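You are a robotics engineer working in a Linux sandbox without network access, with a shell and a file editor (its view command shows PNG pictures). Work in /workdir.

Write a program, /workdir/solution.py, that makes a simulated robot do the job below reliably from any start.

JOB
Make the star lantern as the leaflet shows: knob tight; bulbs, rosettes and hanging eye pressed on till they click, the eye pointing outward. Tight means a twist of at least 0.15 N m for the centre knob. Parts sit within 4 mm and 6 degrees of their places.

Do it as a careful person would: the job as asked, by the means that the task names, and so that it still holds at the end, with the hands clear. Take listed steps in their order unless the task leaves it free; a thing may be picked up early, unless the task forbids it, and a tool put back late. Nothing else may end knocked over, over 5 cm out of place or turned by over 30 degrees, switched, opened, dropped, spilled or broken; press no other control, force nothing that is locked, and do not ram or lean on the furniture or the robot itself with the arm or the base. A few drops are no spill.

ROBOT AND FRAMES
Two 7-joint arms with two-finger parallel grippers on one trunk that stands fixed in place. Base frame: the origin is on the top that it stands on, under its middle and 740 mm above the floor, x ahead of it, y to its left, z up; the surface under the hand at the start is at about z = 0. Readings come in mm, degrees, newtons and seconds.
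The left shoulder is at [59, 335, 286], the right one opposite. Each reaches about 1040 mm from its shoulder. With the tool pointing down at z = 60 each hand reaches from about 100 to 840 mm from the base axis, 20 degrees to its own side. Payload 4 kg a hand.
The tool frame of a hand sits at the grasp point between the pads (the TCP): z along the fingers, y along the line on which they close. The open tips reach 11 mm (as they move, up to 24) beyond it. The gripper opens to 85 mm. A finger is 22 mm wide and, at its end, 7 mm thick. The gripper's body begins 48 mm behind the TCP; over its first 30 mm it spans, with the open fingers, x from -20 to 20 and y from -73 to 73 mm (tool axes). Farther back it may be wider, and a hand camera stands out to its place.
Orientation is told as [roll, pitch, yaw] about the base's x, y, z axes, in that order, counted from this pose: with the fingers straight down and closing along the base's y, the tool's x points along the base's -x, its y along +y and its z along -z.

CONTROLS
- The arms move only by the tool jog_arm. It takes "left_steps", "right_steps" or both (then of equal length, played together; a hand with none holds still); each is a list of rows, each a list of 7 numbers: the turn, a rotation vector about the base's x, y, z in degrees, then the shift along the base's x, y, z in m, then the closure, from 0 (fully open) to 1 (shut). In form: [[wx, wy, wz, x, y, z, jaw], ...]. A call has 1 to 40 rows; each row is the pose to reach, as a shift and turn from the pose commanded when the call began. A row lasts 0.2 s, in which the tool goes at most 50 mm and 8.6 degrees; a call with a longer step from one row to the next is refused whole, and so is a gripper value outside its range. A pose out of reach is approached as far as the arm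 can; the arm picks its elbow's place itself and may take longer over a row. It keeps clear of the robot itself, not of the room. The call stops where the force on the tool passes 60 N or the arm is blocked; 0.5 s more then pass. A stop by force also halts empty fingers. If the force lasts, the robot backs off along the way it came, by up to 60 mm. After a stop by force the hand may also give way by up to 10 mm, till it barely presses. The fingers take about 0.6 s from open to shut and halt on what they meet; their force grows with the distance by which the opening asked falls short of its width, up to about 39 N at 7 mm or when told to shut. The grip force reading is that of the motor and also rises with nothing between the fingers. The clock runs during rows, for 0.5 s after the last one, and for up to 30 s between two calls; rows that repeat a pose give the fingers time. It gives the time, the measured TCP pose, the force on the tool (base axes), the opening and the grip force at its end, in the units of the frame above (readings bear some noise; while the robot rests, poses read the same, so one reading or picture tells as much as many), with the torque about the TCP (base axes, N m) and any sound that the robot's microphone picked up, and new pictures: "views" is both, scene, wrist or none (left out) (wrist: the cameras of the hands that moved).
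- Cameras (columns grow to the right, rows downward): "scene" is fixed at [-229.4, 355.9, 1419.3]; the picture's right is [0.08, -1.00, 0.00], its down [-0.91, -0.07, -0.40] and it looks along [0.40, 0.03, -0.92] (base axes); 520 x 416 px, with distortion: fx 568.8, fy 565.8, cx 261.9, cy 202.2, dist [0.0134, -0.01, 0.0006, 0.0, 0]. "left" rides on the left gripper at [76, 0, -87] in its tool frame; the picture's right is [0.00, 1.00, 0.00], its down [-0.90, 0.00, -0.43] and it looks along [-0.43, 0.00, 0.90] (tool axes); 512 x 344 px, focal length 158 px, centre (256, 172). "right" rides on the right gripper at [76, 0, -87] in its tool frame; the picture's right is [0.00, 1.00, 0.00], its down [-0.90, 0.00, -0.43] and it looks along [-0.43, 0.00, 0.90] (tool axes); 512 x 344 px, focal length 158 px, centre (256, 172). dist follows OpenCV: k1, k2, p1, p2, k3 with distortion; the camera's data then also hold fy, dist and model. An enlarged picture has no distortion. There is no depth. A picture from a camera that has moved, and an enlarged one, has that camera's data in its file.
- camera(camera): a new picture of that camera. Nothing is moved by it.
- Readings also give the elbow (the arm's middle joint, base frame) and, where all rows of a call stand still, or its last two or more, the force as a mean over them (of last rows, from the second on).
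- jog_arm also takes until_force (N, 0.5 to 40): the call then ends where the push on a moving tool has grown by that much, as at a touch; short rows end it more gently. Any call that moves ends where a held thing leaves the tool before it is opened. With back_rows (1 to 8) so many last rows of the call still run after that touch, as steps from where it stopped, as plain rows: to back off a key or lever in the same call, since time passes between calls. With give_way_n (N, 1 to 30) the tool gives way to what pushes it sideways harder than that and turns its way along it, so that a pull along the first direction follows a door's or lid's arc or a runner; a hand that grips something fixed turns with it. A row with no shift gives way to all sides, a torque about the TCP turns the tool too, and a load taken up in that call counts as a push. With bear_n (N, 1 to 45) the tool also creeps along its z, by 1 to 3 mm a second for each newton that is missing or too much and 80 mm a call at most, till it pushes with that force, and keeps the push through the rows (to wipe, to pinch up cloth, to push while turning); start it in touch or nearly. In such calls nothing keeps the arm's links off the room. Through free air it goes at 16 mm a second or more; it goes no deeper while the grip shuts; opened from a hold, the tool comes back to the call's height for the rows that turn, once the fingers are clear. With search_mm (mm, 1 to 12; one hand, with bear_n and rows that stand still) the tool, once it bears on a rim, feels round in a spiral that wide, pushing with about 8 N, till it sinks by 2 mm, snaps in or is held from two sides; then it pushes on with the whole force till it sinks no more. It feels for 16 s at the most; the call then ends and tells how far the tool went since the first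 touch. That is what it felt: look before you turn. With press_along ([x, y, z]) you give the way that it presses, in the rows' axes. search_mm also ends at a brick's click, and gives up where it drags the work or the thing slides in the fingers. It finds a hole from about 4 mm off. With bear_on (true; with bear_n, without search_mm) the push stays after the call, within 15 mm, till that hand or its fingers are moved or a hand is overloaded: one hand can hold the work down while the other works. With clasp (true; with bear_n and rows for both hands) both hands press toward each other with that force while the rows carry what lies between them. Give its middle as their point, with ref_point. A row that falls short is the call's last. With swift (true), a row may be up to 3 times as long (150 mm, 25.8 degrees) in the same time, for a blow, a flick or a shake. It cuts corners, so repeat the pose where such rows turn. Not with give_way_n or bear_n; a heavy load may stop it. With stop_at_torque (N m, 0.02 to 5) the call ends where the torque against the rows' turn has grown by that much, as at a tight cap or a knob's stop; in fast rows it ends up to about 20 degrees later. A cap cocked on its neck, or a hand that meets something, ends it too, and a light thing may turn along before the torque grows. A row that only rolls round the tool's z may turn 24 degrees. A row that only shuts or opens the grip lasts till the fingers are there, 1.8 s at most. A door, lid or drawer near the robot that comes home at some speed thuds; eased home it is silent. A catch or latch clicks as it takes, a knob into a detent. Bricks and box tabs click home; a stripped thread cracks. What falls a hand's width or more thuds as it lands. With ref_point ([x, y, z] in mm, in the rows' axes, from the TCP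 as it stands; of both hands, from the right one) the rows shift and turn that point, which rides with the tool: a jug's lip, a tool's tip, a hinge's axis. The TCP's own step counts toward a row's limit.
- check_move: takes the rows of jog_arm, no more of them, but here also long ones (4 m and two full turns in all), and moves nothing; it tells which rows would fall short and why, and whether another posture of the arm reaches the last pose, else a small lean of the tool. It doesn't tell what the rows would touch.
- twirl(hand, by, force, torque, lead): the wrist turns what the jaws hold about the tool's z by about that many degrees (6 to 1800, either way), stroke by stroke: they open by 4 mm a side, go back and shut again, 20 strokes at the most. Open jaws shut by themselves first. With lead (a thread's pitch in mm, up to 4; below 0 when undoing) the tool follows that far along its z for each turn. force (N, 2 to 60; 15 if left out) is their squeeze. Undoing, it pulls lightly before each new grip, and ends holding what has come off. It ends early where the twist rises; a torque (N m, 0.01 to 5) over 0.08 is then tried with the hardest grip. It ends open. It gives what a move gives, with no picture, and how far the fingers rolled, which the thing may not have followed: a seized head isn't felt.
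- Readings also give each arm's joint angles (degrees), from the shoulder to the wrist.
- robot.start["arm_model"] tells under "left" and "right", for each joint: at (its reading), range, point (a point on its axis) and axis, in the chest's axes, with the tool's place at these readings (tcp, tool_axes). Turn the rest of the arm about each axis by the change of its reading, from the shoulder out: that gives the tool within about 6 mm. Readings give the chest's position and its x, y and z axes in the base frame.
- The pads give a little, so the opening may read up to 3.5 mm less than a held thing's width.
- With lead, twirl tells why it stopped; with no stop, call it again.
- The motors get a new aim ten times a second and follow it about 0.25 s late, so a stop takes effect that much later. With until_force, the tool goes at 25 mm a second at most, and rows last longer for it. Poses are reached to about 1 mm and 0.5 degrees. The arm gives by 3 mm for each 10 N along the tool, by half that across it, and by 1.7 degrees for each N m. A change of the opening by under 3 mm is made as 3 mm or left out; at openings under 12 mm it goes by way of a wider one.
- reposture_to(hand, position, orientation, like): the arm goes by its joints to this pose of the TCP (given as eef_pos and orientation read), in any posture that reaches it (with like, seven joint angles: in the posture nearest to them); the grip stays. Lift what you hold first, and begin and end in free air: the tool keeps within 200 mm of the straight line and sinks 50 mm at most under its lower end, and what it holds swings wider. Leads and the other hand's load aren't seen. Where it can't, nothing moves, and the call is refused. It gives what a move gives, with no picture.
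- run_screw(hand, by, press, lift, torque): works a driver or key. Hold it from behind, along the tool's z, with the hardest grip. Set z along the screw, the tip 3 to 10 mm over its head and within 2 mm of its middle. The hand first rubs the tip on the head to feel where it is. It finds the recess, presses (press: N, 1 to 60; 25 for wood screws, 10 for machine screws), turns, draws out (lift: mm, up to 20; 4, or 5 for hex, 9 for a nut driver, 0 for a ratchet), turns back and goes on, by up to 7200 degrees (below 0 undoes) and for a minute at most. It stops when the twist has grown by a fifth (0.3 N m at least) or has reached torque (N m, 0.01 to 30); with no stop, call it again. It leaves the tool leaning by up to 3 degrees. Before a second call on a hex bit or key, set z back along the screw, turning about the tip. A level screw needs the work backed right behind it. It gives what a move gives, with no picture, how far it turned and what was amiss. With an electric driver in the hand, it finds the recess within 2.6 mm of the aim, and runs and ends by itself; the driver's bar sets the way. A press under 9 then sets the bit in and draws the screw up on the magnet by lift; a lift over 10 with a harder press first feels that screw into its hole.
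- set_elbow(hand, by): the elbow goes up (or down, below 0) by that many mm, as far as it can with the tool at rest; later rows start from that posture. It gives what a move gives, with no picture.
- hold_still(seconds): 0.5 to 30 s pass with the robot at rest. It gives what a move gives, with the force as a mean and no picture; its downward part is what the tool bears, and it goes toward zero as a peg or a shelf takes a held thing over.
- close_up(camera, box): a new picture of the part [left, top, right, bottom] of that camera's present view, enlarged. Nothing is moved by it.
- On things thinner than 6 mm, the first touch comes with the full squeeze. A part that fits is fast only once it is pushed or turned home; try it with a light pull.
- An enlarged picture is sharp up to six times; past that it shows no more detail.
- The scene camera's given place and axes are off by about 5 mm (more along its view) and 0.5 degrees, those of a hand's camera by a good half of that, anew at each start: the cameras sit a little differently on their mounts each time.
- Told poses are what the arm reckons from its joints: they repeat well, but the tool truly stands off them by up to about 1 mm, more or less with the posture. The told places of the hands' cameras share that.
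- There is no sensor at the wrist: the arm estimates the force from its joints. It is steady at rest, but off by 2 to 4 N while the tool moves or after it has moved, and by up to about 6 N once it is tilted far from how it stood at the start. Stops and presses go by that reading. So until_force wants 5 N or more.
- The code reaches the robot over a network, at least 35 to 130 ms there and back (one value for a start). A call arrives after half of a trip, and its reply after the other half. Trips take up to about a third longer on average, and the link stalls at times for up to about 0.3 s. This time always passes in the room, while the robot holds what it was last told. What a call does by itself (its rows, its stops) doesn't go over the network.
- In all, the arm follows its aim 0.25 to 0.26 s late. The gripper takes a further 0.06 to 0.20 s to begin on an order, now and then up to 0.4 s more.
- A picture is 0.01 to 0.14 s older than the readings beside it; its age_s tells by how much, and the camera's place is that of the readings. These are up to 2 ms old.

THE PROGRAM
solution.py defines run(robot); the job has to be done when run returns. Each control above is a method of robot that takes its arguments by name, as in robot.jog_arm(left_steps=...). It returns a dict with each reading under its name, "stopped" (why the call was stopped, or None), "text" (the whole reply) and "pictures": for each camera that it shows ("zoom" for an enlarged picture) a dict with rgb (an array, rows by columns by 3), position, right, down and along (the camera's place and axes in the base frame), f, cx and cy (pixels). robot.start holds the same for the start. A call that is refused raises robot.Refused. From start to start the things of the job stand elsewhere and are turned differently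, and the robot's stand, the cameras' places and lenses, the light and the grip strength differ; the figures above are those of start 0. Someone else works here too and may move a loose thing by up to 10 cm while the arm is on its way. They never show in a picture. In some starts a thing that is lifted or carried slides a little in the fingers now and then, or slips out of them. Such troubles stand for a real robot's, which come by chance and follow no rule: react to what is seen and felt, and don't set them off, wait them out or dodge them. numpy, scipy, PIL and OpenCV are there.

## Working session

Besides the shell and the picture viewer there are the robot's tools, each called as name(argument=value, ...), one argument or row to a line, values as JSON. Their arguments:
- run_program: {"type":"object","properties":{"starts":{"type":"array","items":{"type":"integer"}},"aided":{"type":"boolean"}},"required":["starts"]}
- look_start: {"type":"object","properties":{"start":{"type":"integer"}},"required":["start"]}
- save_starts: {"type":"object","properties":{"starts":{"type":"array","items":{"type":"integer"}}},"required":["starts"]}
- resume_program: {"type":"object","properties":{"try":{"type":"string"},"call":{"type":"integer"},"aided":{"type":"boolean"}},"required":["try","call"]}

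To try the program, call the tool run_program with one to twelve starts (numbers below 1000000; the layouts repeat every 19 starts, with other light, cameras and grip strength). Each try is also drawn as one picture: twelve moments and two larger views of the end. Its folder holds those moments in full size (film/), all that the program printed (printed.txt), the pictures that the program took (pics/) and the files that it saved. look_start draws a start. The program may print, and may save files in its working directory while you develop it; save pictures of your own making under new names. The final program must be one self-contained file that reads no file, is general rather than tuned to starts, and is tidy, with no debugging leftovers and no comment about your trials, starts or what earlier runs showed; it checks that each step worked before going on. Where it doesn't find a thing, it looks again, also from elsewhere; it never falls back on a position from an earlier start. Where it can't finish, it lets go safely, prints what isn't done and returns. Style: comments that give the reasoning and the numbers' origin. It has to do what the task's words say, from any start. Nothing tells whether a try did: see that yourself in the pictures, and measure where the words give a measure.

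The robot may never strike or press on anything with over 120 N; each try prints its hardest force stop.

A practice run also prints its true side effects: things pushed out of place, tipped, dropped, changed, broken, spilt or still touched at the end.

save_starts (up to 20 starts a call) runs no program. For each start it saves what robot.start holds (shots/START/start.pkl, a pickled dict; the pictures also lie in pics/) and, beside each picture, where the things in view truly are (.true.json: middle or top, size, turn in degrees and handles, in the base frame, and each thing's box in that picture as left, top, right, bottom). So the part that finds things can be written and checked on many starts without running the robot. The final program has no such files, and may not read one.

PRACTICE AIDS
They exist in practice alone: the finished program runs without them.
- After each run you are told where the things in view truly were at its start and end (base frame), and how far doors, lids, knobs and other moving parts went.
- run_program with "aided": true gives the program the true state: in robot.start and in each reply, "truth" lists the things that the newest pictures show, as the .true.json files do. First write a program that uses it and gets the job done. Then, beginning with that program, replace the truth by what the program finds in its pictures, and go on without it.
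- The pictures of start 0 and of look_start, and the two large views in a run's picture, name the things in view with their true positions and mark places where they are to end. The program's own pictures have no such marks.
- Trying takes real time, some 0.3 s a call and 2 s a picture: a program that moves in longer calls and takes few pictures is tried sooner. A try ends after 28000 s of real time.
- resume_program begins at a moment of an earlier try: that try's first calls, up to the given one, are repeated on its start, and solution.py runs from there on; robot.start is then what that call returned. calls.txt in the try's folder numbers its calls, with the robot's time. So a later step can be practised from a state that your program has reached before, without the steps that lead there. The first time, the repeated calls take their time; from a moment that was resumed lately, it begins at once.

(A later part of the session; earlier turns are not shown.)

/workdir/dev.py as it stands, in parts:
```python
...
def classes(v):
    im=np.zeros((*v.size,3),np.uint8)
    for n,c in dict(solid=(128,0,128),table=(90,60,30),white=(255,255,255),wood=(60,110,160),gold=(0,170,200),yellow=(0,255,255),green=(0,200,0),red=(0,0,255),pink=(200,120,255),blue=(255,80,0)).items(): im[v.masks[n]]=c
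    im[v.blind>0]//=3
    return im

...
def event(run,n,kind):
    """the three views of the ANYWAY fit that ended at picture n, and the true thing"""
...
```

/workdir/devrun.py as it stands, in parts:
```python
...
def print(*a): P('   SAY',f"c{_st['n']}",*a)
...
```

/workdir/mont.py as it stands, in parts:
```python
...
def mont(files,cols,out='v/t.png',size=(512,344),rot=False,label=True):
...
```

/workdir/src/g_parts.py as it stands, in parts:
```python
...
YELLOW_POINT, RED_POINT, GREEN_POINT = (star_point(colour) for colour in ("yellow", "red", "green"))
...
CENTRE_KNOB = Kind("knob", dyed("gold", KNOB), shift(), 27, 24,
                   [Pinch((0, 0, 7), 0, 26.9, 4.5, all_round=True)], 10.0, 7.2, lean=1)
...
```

View /workdir/v/t.png

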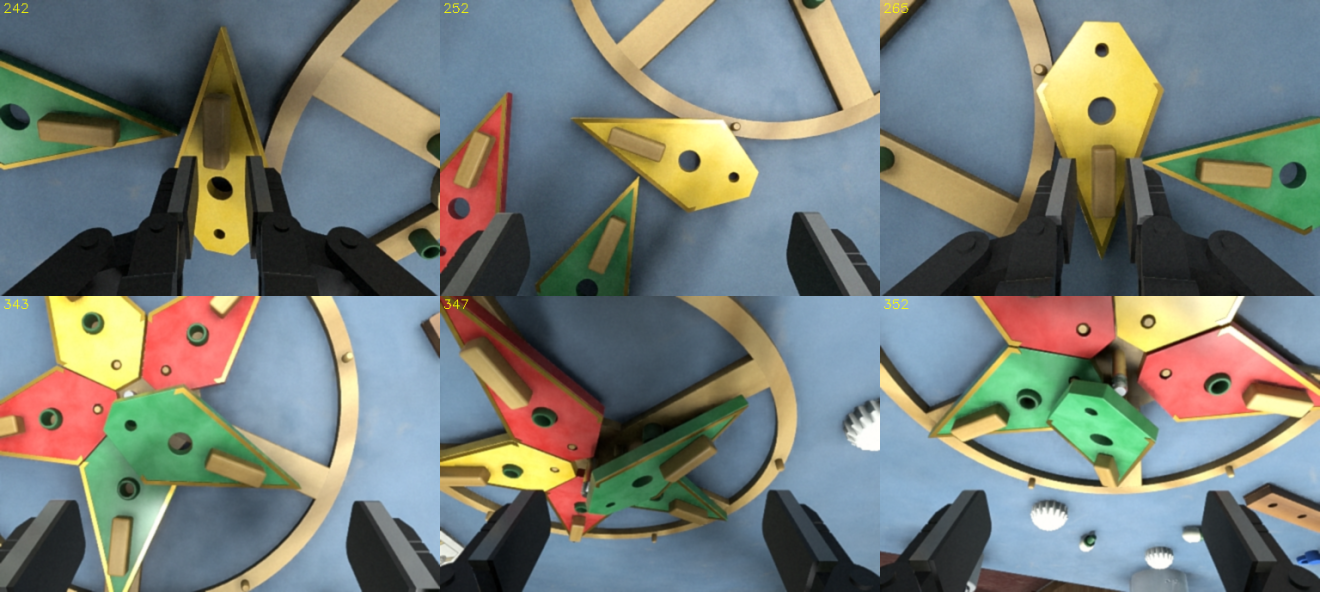

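```bash
cd /workdir && ./p <<'E'
ims=[]
for r,n,k in (('021_start108',259,GREEN_POINT),('021_start106',1000,CENTRE_KNOB),('021_start106',1282,CENTRE_KNOB)):
    vs,mid,t,p=event(r,n,k); print(mid,t)
    row=[]
    for v in vs:
        a=raw(v); b=classes(v); b[v.masks['table']]=(90,60,30); b[v.masks['solid']]//=2; b[v.masks[k.shape[0][0]]]=(255,255,255); b[v.blind>0]=0
        row+= [a[:,84:428],b[:,84:428]]
    ims+=row
mont(ims,6,size=(260,260))
E
W=150 ./seg 021_start108 4 "locate|measure_ly" | head -6; W=150 ./seg 021_start101 17 "jog_a|measure_load|fit_frame|SAY" | sed -n '/p14[01]/,/SAY/p' | cut -c1-150 | head -14
```

```text
[413.5  -8.9  34.8] {'name': 'green star point', 'centre': [399.0, -12.0, 43.0], 'size': [134.0, 69.0, 21.0], 'yaw': -145.0, 'tilt': 17, 'foot_top_z': [12.0, 75.0]}
[436.5 -87.6  35. ] None
[406.4 -66.1  30.4] None
 p0227 locate [502. 377.] 0.74 [503.7 375.8]
 p0227 measure_lying 1.00 [ 0.5 2.8 0. 0. -0. 7.1] 
 p0231 measure_lying 1.00 [ 0.2 -0.3 0. -0. -0. -0. ] 
 p0250 locate [390.5 -32.9] 0.67 [405.9 -13.7]
 p0250 measure_lying 0.29 [-1.2 1.4 -0. -0. 0. -1.1] 
 p0254 locate [405.9 -13.1] 0.48 [416.2 50.8]
 p1408 measure_load 0.48 [-0.1 0.4 -0. -0. -0.3 -0.3] 
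 p1414 fit_frame True 0.97 [-2.2 -4.2 0.5 0.1 0. 0.6] 
 p1415 measure_load 0.98 [ 0.1 -0.9 -0.1 0. -2.4 0.8] 
 c1417 t2239 jog_a {'until_force': 6} [-0.7 -0.1 9.9] F [0.2, 1.4, 0.8] Mz 0.12 w 18.1 23.7 row 6 (right hand): touch 
 c1418 t2249 jog_a {'bear_n': 7, 'search_mm': 4} [-8.3 1.1 4.4] F [1.2, 0.4, -1.5] Mz 0.21 w 18.1 23.7 row 2 (right hand): it sank and bears again, or
 c1419 t2267 jog_a {'bear_n': 7, 'search_mm': 4} [-6.6 4.3 2.7] F [-2.6, 4.3, 5.7] Mz 0.23 w 18.1 23.9 ['the right tool went since the first touch: [1
 c1420 t2268 jog_a {'bear_n': 14} [-6.4 4.1 2.6] F [-4.9, 2.9, 13.2] Mz 0.22 w 18.1 23.8 
 c1421 t2269 jog_a {'bear_n': 19} [-6.5 4.1 2.6] F [-6.8, 2.0, 18.8] Mz 0.2 w 18.1 23.9 
 c1422 t2271 jog_a {'bear_n': 24} [-6.5 4.1 2.6] F [-8.0, 1.3, 22.5] Mz 0.19 w 18.1 23.7 
 c1423 t2272 jog_a {'bear_n': 29} [-6.4 4. 2.6] F [-9.9, 0.2, 28.3] Mz 0.17 w 18.1 24.3 
 p1430 fit_frame True 0.90 [ 0.6 1.8 0.5 0.2 -0. 0.4] 
 c1432 t2284 jog_a {'until_force': 6} F [-0.1, -0.4, 1.1] Mz 0.24 w 0.0 14.4 row 13 (right hand): touch's li 
 SAY c1433 eye: it isn't on its seat
```

View /workdir/v/t.png

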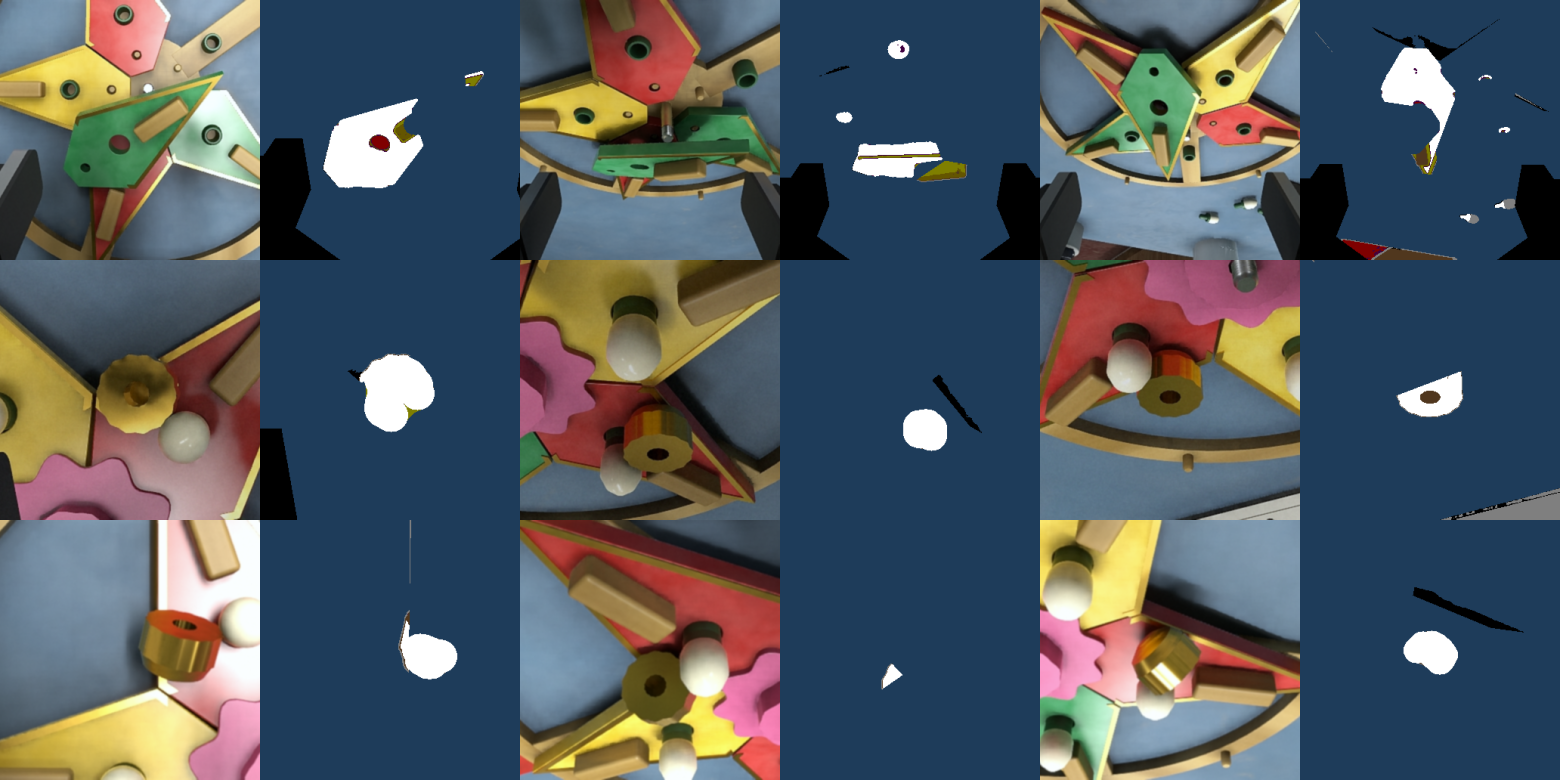

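```bash
cd /workdir && ls && wc -l src/* && cat mk.sh && cat ed.py && ls runs | tail -5
```

```text
__pycache__
_snip.py
dbg.py
dev.py
devrun.py
drop.py
ed.py
ex6.py
ex7.py
mk
mk.sh
mock.py
mont.py
old
p
pics
ref.pk
runs
seg
shots
solution.py
src
start0
t1.py
t2.py
t3.py
t4.py
t5.py
t6.py
t7.py
v
   25 src/a_head.py
   72 src/b_geom.py
   98 src/c_shapes.py
  323 src/d_view.py
  222 src/e_hand.py
  118 src/f_table.py
  172 src/g_parts.py
  176 src/h_plan.py
  322 src/i_work.py
  315 src/j_job.py
 1843 total
#!/bin/bash
# mk.sh : library + dev helpers -> solution.py ; mk.sh final : library alone
cd /workdir
if [ "$1" = final ]; then cat src/[a-y]*.py > solution.py; else cat src/[a-y]*.py devrun.py $1 > solution.py; fi
python3 -m py_compile solution.py
def sub(f,a,b,n=1):
    s=open(f).read(); assert s.count(a)>=1,(f,a); open(f,'w').write(s.replace(a,b) if n==0 else s.replace(a,b,n))
def between(f,a,b,new):
    s=open(f).read(); i=s.index(a); j=s.index(b,i) if b else len(s); open(f,'w').write(s[:i]+new+s[j:])
import glob
A,B,C,D,E,F,G,H,I,J=sorted(glob.glob('/workdir/src/[a-j]*.py')); R='/workdir/devrun.py'
021_start107
021_start108
021_start109
021_start110
021_start111
```

```bash
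cd /workdir && cat src/a_head* src/b_geom* src/c_shapes*
```

```text
"""Builds the star lantern.

The leaflet's order: the yellow point on the spoke with the red tab, the red points beside it, the
green points, five bulbs, the flower, the knob, five rosettes, the hanging eye.

The hand cameras map the table. Each part is then looked at from close by, taken with a grip that
the arm can also hold at the part's seat, measured in the fingers, and set in by feel. What is
moved, slides or falls on the way is sought anew and tried again.
"""
import contextlib
import itertools
import math
from dataclasses import dataclass
from functools import cached_property

import cv2
import numpy as np
from scipy import ndimage
from scipy.spatial.transform import Rotation


class Setback(Exception):
    """A step didn't work and has to be tried again."""


# ---------------------------------------------------------------------------------------------
# Poses: 4 x 4 matrices, millimetres and degrees.
# ---------------------------------------------------------------------------------------------

def shift(x=0.0, y=0.0, z=0.0):
    pose = np.eye(4)
    pose[:3, 3] = x, y, z
    return pose


def turn(x=0.0, y=0.0, z=0.0):
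    """The turn by the rotation vector (x, y, z)."""
    pose = np.eye(4)
    pose[:3, :3] = Rotation.from_rotvec([x, y, z], degrees=True).as_matrix()
    return pose


def nudge(six):
    """A shift (first three numbers) and a turn (last three) in one."""
    return shift(*six[:3]) @ turn(*six[3:6])


def inverse(pose):
    return np.linalg.inv(pose)


def carry(pose, points):
    return np.asarray(points, float) @ pose[:3, :3].T + pose[:3, 3]


def flat_pose(x, y, yaw=0.0, z=0.0):
    return shift(x, y, z) @ turn(z=yaw)


def heading(pose, axis=0):
    """Where an axis of the pose points, seen from above."""
    return math.degrees(math.atan2(pose[1, axis], pose[0, axis]))


def levelled(pose, z=0.0):
    return flat_pose(*pose[:2, 3], heading(pose), z)


def at_height(pose, z):
    return shift(z=z - pose[2, 3]) @ pose


def rotation_vector(pose):
    return Rotation.from_matrix(pose[:3, :3]).as_rotvec(degrees=True)


def wrap(angle):
    return (angle + 180.0) % 360.0 - 180.0


def length(vector):
    return float(np.linalg.norm(vector))


def dot(a, b):
    return (a * b).sum(-1)


def unit(vectors):
    return vectors / np.maximum(np.linalg.norm(vectors, axis=-1, keepdims=True), 1e-9)


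def apart(a, b):
    """The level distance between two poses."""
    return length(a[:2, 3] - b[:2, 3])


# ---------------------------------------------------------------------------------------------
# Shapes: lists of (colour, corners) of convex bodies, those in front last. The sizes are measured
# from enlarged pictures of the parts. Colour None only hides; "solid" is whatever isn't table.
# ---------------------------------------------------------------------------------------------

def lathe(profile, x=0.0, sides=32):
    """The corners of a round body with these (radius, height) pairs."""
    angles = np.arange(sides) * 2 * np.pi / sides
    return np.array([[x + r * math.cos(a), r * math.sin(a), z] for r, z in profile for a in angles])


def prism(corners, low, high):
    return np.array([[x, y, z] for x, y in corners for z in (low, high)], float)


def block(x0, x1, y0, y1, low, high):
    return prism([(x0, y0), (x1, y0), (x1, y1), (x0, y1)], low, high)


def hoop(inner, outer, high, pieces, x=0.0):
    """A flat ring as convex pieces."""
    angles = np.linspace(0, 2 * np.pi, pieces + 1)
    return [prism([(x + r * math.cos(a), r * math.sin(a)) for r in (inner, outer) for a in pair], 0, high)
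            for pair in zip(angles, angles[1:])]


def around(count, corners):
    return [carry(turn(z=360 * k / count), corners) for k in range(count)]


def dyed(colour, bodies):
    return [(colour, corners) for corners in bodies]


def moved(pose, shape):
    return [(colour, carry(pose, corners)) for colour, corners in shape]


def bodies_of(shape):
    return [corners for _, corners in shape]


# The frame: origin under its post, the red tab along x.
TAB = block(147, 177.4, -11.9, 11.9, 0, 7.7)
WHEEL = [*hoop(141.9, 154.2, 7.9, 60), lathe([(42.6, 0), (42.6, 7.9)], sides=48),
         *around(5, block(30, 145, -11.8, 11.8, 0, 7.9))]
SOCKETS = around(5, lathe([(6.8, 7.9), (6.8, 20.1), (6.1, 20.8)], x=60.8))
POST_WIDTH = 8.0
PEGS = [*around(5, lathe([(2.8, 7.9), (2.8, 16.8)], x=-148, sides=12)),
        lathe([(2.8, 7.7), (2.8, 16.8)], x=167.2, sides=12), lathe([(4, 7.9), (4, 37.7), (3, 39.7)], sides=12)]
FRAME = [("red", TAB), *dyed("wood", WHEEL + PEGS), *dyed("green", SOCKETS)]
# A star point: origin under its large hole, tip along x; a plate and the handle on it.
POINT = [prism([(-46.5, -9.3), (-46.5, 9.3), (-11.7, 34.7), (-11.7, -34.7), (88.8, 0)], 0, 8.8),
         block(18.5, 56.7, -6, 6, 8.8, 21)]
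# A bulb, upright: origin at the underside of the collar between stem and glass.
STEM = [lathe([(3.0, -13), (3.85, -11.8), (3.85, 0)]), lathe([(7.1, 0), (7.1, 4.7)])]
GLASS = [lathe([(8.0, 4.7), (8.45, 10.4), (8.4, 14.4), (6.8, 18.4), (4.3, 21.4), (1.7, 23.2)])]
# The flower: a petal along x.
FLOWER = [lathe([(32, 0), (32, 4)], sides=40),
          *around(10, prism([(30, -9.4), (30, 9.4), (36.7, 2.8), (37.5, 0), (36.7, -2.8)], 0, 4)),
          lathe([(18.5, 4), (18.5, 13.3)])]
KNOB = [lathe([(13.47, 0), (13.47, 11), (11.15, 15.9), (7.1, 18.25), (2, 19)])]
ROSETTE = [lathe([(18.25, 0), (19.2, 11.9), (16.3, 16.6), (10.75, 21.1), (2, 22)])]
# The hanging eye: origin under its boss, the ring along x.
EYE = [*hoop(9.0, 13.1, 6.1, 24, x=20.2), lathe([(9.05, 0), (9.05, 14.2)])]


def tip_reach(width):
    """How far the finger tips stand beyond the TCP: they swing on links of 57 mm."""
    return math.sqrt(57.15 ** 2 - (min(width, 86) / 2 - 5.5) ** 2) - 32.7


def finger_bodies(width):
    """What the gripper hides from its own camera, in the tool's frame, with a small margin."""
    tip, inner = tip_reach(width), width / 2 - 1.0
    pad = block(-12, 12, inner, inner + 10, tip - 40, tip + 1)
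    back = block(-9, 9, inner + 5, inner + 17, tip - 45, tip - 6)
    links = np.vstack([block(-15, 15, inner, inner + 30, tip - 50, tip - 36), block(-20, 20, 4, 75, -70, -55)])
    palm = block(-20, 30, -45, 45, -85, -62)
    return [body * [1, side, 1] for body in (pad, back, links) for side in (1, -1)] + [palm]


def hand_balls(width):
    """Balls that enclose fingers, gripper, camera and wrist, in the tool's frame.

    Each is x, y, z, radius and the gap wished for round it: small at the finger tips, whose
    place and neighbours are known well.
    """
    tip, half = tip_reach(width), width / 2
    finger = [(x, half + 3.5, tip - 3.5, 3.5, 3) for x in (-7.5, 0, 7.5)]
    finger += [(x, half + 7, tip - 14, 8, 4) for x in (-4, 4)]
    finger += [(0, half + 10, tip - 33, 17, 6), (0, 0.3 * half + 36, -40, 23, 10), (0, 0.15 * half + 42, -66, 24, 12)]
    body = [(0, 0, -82, 40), (0, 0, -115, 42), (-42, 0, -105, 23), (81, 0, -98, 22), (48, 0, -125, 20),
            (52, 30, -160, 26), (52, -30, -160, 26), *[(0, 0, z, 48) for z in range(-160, -311, -50)]]
    return np.array([(x, side * y, *rest) for x, y, *rest in finger for side in (1, -1)]
                    + [(*ball, 12) for ball in body], float)
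```

```bash
cd /workdir && cat src/d_view*
```

```text
# ---------------------------------------------------------------------------------------------
# Pictures
# ---------------------------------------------------------------------------------------------

# In the plane (log red/green, log blue/green) each colour lies on a ray from the origin; shade
# leaves it in place and gloss moves it inward. Each entry is the ray's range of angles and the
# least and the greatest distance, once the table's blue has been balanced to TABLE_TINT.
TINTS = {
    "red": (-20, 12, 0.16, 9),
    "pink": (10, 50, 0.2, 9),
    "purple": (50, 95, 0.3, 9),
    "blue": (95, 152, 0.33, 9),
    "glossy blue": (95, 126, 0.17, 9),
    "table": (115, 192, 0.0, 0.42),
    "green": (197, 235, 0.12, 9),
    "wood": (250, 320, 0.14, 9),
    "gold": (250, 289, 0.3, 9),
    "yellow": (262, 286, 0.45, 9),
}
# The gold of the knob is also seen in the wood and in the yellow point.
LOOKALIKES = {"gold": ("wood", "yellow")}
TABLE_TINT = np.array([0.835, 1.0, 1.145])


class View:
    """A picture with its camera. `eye` is the camera's pose (x right, y down, z along)."""

    def __init__(self, picture, mount, gains, hidden=()):
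        self.told = np.eye(4)
        axes = np.array([picture["right"], picture["down"], picture["along"]], float).T
        self.told[:3, :3] = Rotation.from_matrix(axes).as_matrix()
        self.told[:3, 3] = picture["position"]
        self.eye = self.told @ mount
        self.inward = inverse(self.eye)
        self.f = float(picture["f"])
        # The told centre counts from the picture's corner, array indices from a pixel's middle.
        self.centre = np.array([picture["cx"], picture["cy"]], float) - 0.5
        self.rgb = cv2.GaussianBlur(picture["rgb"].astype(np.float32), (0, 0), 0.7) * np.float32(gains)
        self.size = self.rgb.shape[:2]
        self.masks = colour_masks(self.rgb)
        self.blind = self.silhouette(hidden)

    def to_pixels(self, in_camera):
        return self.centre + self.f * in_camera[..., :2] / np.maximum(in_camera[..., 2:], 1.0)

    def project(self, points):
        return self.to_pixels(carry(self.inward, points))

    def at_height(self, pixels, z):
        """The points at height z that these pixels show."""
        flat = (np.asarray(pixels, float) - self.centre) / self.f
        rays = np.concatenate([flat, np.ones_like(flat[..., :1])], -1) @ self.eye[:3, :3].T
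        return self.eye[:3, 3] + rays * (z - self.eye[2, 3]) / np.minimum(rays[..., 2:], -1e-3)

    def paint(self, canvas, points, value):
        """Fills the outline of the convex body with these corners."""
        points = in_front(self.inward, points)
        if len(points):
            fill_hull(canvas, self.project(points), value)

    def silhouette(self, bodies):
        canvas = np.zeros(self.size, np.uint8)
        for corners in bodies:
            self.paint(canvas, corners, 1)
        return canvas

    def scale(self, point):
        """Pixels for a millimetre at that point."""
        return self.f / max(carry(self.inward, point)[2], 15.0)

    def overlook(self, shape, colours):
        """Lets the shape count as bare table, except where something of these colours lies before it."""
        scale = self.scale(self.at_height(np.array(self.size[::-1]) / 2, 0))

        def brush(radius):
            return cv2.getStructuringElement(cv2.MORPH_ELLIPSE, (2 * round(radius * scale) + 1,) * 2)

        def covered_by(wanted):
            canvas = np.zeros(self.size, np.uint8)
            for own, corners in shape:
                self.paint(canvas, corners, int(wanted(own)))
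            return cv2.dilate(canvas, brush(3)) > 0

        covered, thing = covered_by(bool), np.zeros(self.size, np.uint8)
        for colour in colours:
            alike = covered_by((colour, *LOOKALIKES.get(colour, ())).__contains__)
            # Opening drops pale fringes along edges or, from the gold, the points' borders and handles.
            kept = cv2.morphologyEx((self.masks[colour] & ~alike).astype(np.uint8), cv2.MORPH_OPEN,
                                    brush(6.5 if colour == "gold" else 1))
            self.masks[colour][covered] = kept[covered]
            thing |= kept
        # Closing takes in gilt and gloss.
        thing = cv2.morphologyEx(thing, cv2.MORPH_CLOSE, brush(9))[covered] > 0
        self.masks["solid"][covered], self.masks["table"][covered] = thing, ~thing


def colour_masks(rgb):
    """Where the picture shows each of TINTS, "white", or any "solid" thing rather than the table."""
    logs, value = np.log(rgb + 4), rgb.max(-1)
    redness, blueness = logs[..., 0] - logs[..., 1], logs[..., 2] - logs[..., 1]
    angle, strength = np.degrees(np.arctan2(blueness, redness)), np.hypot(redness, blueness)
    # Deep shadow takes on the colour of the room, so dark places have to show more of their own.
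    doubt = 5 / (value + 1)
    masks = {name: ((angle - low) % 360 < high - low) & (strength > least + doubt) & (strength < most)
             for name, (low, high, least, most) in TINTS.items()}
    pale = blueness - redness < 0.11
    masks["white"] = pale & (strength < 0.3) & (value > 35)
    masks["blue"] |= masks.pop("glossy blue")
    masks["table"] &= ~pale & ~masks["blue"]
    masks["solid"] = np.any([found for name, found in masks.items() if name != "table"], 0) | (pale & (value > 35))
    return masks


def table_gains(view):
    """Factors for red, green and blue that undo the colour cast of a camera that is over the table.

    The commonest colour below it, short of the leaflets, is the table's.
    """
    points = view.at_height(np.moveaxis(np.indices(view.size)[::-1], 0, -1), 0)
    below = (np.linalg.norm(points[..., :2] - view.eye[:2, 3], axis=-1) < 250) & (points[..., 0] < 540)
    colours = view.rgb[below & (view.blind == 0)] + 4
    ratios = np.log(colours / colours[:, 1:2])
    common = np.median(ratios, 0)
    for spread in (0.2, 0.1, 0.05):
        common = np.average(ratios, 0, np.exp(-((ratios - common) ** 2).sum(1) / spread ** 2) + 1e-9)
    return TABLE_TINT / np.exp(common)


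def in_front(in_camera, corners):
    """The corners of what is left of a convex body when it is cut off 15 mm before the camera."""
    depth = carry(in_camera, corners)[:, 2] - 15
    ahead = depth > 0
    part = (depth[ahead, None] / (depth[ahead, None] - depth[~ahead]))[..., None]
    cuts = corners[ahead, None] * (1 - part) + corners[~ahead] * part
    return np.vstack([corners[ahead], cuts.reshape(-1, 3)])


def fill_hull(canvas, pixels, value):
    corners = np.clip(np.round(pixels * 8), -2e5, 2e5).astype(np.int32)
    cv2.fillConvexPoly(canvas, cv2.convexHull(corners), value, shift=3)


def sample(image, pixels):
    """The image at these (column, row) places, an array n x m x 2, interpolated."""
    places = pixels.astype(np.float32)
    return cv2.remap(image, places[..., 0], places[..., 1], cv2.INTER_LINEAR, borderMode=cv2.BORDER_REPLICATE)


def outline(view, shape, in_camera, spacing):
    """Points on the borders that the shape's colours should have in the picture.

    Gives the points (shape's frame), their outward normals (picture) and their colours.
    """
    colours = sorted({colour for colour, _ in shape}, key=str)
    canvas = np.zeros(view.size, np.uint8)
    points, normals, labels = [np.zeros((0, 3))], [np.zeros((0, 2))], [np.zeros(0, int)]
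    for colour, corners in shape:
        corners = in_front(in_camera, corners)
        pixels = view.to_pixels(carry(in_camera, corners))
        if len(pixels) == 0 or (pixels.max(0) < 0).any() or (pixels.min(0) > view.size[::-1]).any():
            continue
        label = colours.index(colour) + 1 if colour else 255
        fill_hull(canvas, pixels, label)
        ring = cv2.convexHull(pixels.astype(np.float32), returnPoints=False)[:, 0]
        after = np.roll(ring, -1)
        sides = pixels[after] - pixels[ring]
        spans = np.maximum(np.linalg.norm(sides, axis=1), 1e-6)
        ends = np.cumsum(spans)
        along = np.arange(spacing / 2, ends[-1], spacing)
        side = np.searchsorted(ends, along)
        part = 1 - (ends[side] - along) / spans[side]
        # Equal steps in the picture are unequal ones on an edge that runs into the distance.
        near, far = (carry(in_camera, corners[end[side]])[:, 2] for end in (ring, after))
        part = (part * near / (part * near + (1 - part) * far))[:, None]
        points.append(corners[ring[side]] * (1 - part) + corners[after[side]] * part)
        normals.append(sides[side][:, ::-1] * [1, -1] / spans[side, None])
        labels.append(np.full(len(side), label))
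    points, normals, labels = np.vstack(points), np.vstack(normals), np.concatenate(labels)
    canvas[view.blind > 0] = 255
    pixels = view.to_pixels(carry(in_camera, points))
    keep = (labels < 255) & (pixels > 5).all(1) & (pixels < np.array(view.size[::-1]) - 6).all(1)
    points, normals, labels, pixels = points[keep], normals[keep], labels[keep], pixels[keep]
    solid = colours.index("solid") + 1 if "solid" in colours else -1
    for step in (-2.0, 2.5, 4.0):
        column, row = np.round(pixels + step * normals).astype(int).T
        there = canvas[row, column]
        borders = (there == 0) | ((there != labels) & (there != 255) & (labels != solid))
        keep = there == labels if step < 0 else borders
        points, normals, labels, pixels = points[keep], normals[keep], labels[keep], pixels[keep]
    return points, normals, np.array(colours, object)[labels - 1]


def find_edges(view, pixels, normals, colours, reach):
    """How far along each normal its colour really ends (NaN where it doesn't within reach)."""
    steps = np.arange(-reach - 5, reach + 6, dtype=float)
    lines = pixels[:, None] + steps[None, :, None] * normals[:, None]
    inside = np.zeros(lines.shape[:2], np.float32)
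    for colour in set(colours):
        inside[colours == colour] = sample(view.masks[colour].astype(np.float32), lines[colours == colour])
    drop = ndimage.correlate1d(inside, np.array([1, 1, 1, 0, -1, -1, -1]) / 3.0, axis=1, mode="nearest")
    drop[sample(view.blind.astype(np.float32), lines) > 0] = 0
    score = np.where(np.abs(steps) <= reach, drop - 0.25 * np.abs(steps) / reach, -1)
    rows, best = np.arange(len(pixels)), score.argmax(1)
    # The mask's border depends on its thresholds; the steepest change of colour near it doesn't.
    fine = np.arange(-3.0, 3.01, 0.5)
    lines = pixels[:, None] + (steps[best, None] + fine)[..., None] * normals[:, None]
    profile = sample(view.rgb, lines)
    slope = np.linalg.norm(profile[:, 4:] - profile[:, :-4], axis=2) / np.sqrt(
        profile[:, 2:-2].sum(2) + 20)
    weight = np.maximum(slope - 0.75 * slope.max(1, keepdims=True), 0) + 1e-9
    offsets = steps[best] + (weight * fine[2:-2]).sum(1) / weight.sum(1)
    return np.where(drop[rows, best] > 0.6, offsets, np.nan)


def fit_outlines(views, shape, placing, spread, reaches):
    """Finds the numbers x for which the shape's outline lies best on the pictures' edges.

    placing(x) lists the shape's pose in each camera; x = 0 is the first guess and `spread` says
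    how far off each number may be. Edges are sought within each of `reaches` (mm) in turn.
    Also gives the share of the outline that then lies on an edge.
    """
    spread = np.asarray(spread, float)
    x = np.zeros(len(spread))
    share = 0.0
    for reach in reaches:
        matches, total = [], 0
        for view, in_camera in zip(views, placing(x)):
            points, normals, colours = outline(view, shape, in_camera, 3.0)
            total += len(points)
            if len(points) == 0:
                matches.append((points, normals, np.zeros(0), np.zeros(0)))
                continue
            seen = carry(in_camera, points)
            pixels, scale = view.to_pixels(seen), view.f / np.median(seen[:, 2])
            window = int(np.clip(reach * scale, 3, 70))
            offsets = find_edges(view, pixels, normals, colours, window)
            found = np.isfinite(offsets)
            goal = ((pixels * normals).sum(1) + offsets)[found]
            matches.append((points[found], normals[found], goal, np.full(found.sum(), max(window / 5, 0.8))))
        slack = np.concatenate([match[3] for match in matches])
        if len(slack) < 12:
            return x, 0.0

        def misfit(trial):
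            return np.concatenate([
                (view.to_pixels(carry(in_camera, points)) * normals).sum(1) - goal
                for view, in_camera, (points, normals, goal, _) in zip(views, placing(trial), matches)])

        for _ in range(4):
            error = misfit(x)
            slopes = np.stack([(misfit(x + step) - error) / 0.01 for step in np.eye(len(x)) * 0.01], 1)
            # Neighbouring points err together, so each counts as if it were 3 pixels unsure.
            weight = 1 / (1 + (error / slack) ** 2) ** 2 / 3.0 ** 2
            normal = slopes.T @ (slopes * weight[:, None]) + np.diag(spread ** -2)
            x = x - np.linalg.solve(normal, slopes.T @ (weight * error) + x / spread ** 2)
        share = float((np.abs(misfit(x)) < 4 * slack).sum()) / total
    return x, share


def fit_pose(view, shape, guess, pivot, spread, reaches):
    """The shape's pose and the share of its outline that fits.

    `spread` is for shifts along and turns about the axes of the pose `pivot`.
    """
    before, after = view.inward @ pivot, inverse(pivot) @ guess
    x, share = fit_outlines([view], shape, lambda x: [before @ nudge(x) @ after], spread, reaches)
    return pivot @ nudge(x) @ after, share


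def match(view, shape, guesses, radius):
    """The guess whose silhouette best covers its colours when slid by up to `radius` mm.

    Gives it, so slid along the table, and a score that is 1 for a full cover with bare table all
    round. Coarse, but unlike a fit it needs no close first guess.
    """
    corners = np.vstack(bodies_of(shape))
    scale = view.scale(carry(guesses[0], corners.mean(0)))
    # Some 70 pixels across the shape are enough to tell its heading.
    shrink = min(1.0, 70 / (np.ptp(corners, axis=0).max() * scale))
    reach = max(2, round(radius * scale * shrink))
    colours = sorted({colour for colour, _ in shape})
    seen = np.array([view.project(carry(guess, corners)) for guess in guesses])
    seen = (np.clip(seen, -1000, 1500) + 0.5) * shrink - 0.5
    origin = np.floor(seen.min((0, 1))) - 5
    width, height = (seen.max((0, 1)) + 7 - origin).astype(int)

    def window(mask):
        """What the fingers hide or the picture cuts off counts half."""
        image = cv2.resize(np.where(view.blind, np.float32(0.5), mask), None, fx=shrink, fy=shrink,
                           interpolation=cv2.INTER_AREA)
        return cv2.warpAffine(image, np.column_stack([np.eye(2), reach - origin]),
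                              (width + 2 * reach, height + 2 * reach), borderValue=0.5)

    images = [window(~view.masks["table"]), *(window(view.masks[colour]) for colour in colours)]
    ends = np.cumsum([len(body) for _, body in shape])
    best, best_score = guesses[0], -1.0
    for guess, pixels in zip(guesses, seen):
        canvas = np.zeros((height, width), np.uint8)
        for (colour, _), body in zip(shape, np.split(pixels - origin, ends)):
            fill_hull(canvas, body, colours.index(colour) + 1)
        # Colours bleed by a pixel, so the rim that has to be bare begins beyond that.
        rim = (cv2.dilate(canvas, np.ones((9, 9))) > 0) & (cv2.dilate(canvas, np.ones((3, 3))) == 0)
        areas = [(rim, -1.0), *((canvas == k + 1, 1 / len(colours)) for k in range(len(colours)))]
        scores = sum(cv2.matchTemplate(image, area.astype(np.float32), cv2.TM_CCORR) * (weight / max(area.sum(), 1))
                     for image, (area, weight) in zip(images, areas))
        _, score, _, place = cv2.minMaxLoc(scores)
        if score > best_score:
            middle = carry(guess, corners.mean(0))
            there = view.at_height(view.project(middle) + (np.array(place) - reach) / shrink, middle[2])
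            best, best_score = shift(*(there - middle)) @ guess, score
    return best, best_score


def crossing(views, points):
    """The place nearest to the lines of sight from each camera to its point."""
    eyes = np.array([view.eye[:3, 3] for view in views])
    across = np.array([np.eye(3) - np.outer(sight, sight) for sight in unit(points - eyes)])
    # A slight pull toward the points themselves settles the depth where the lines are parallel.
    return np.linalg.solve(across.sum(0) + 0.01 * np.eye(3),
                           np.einsum("kij,kj->i", across, eyes) + 0.01 * np.mean(points, 0))
```

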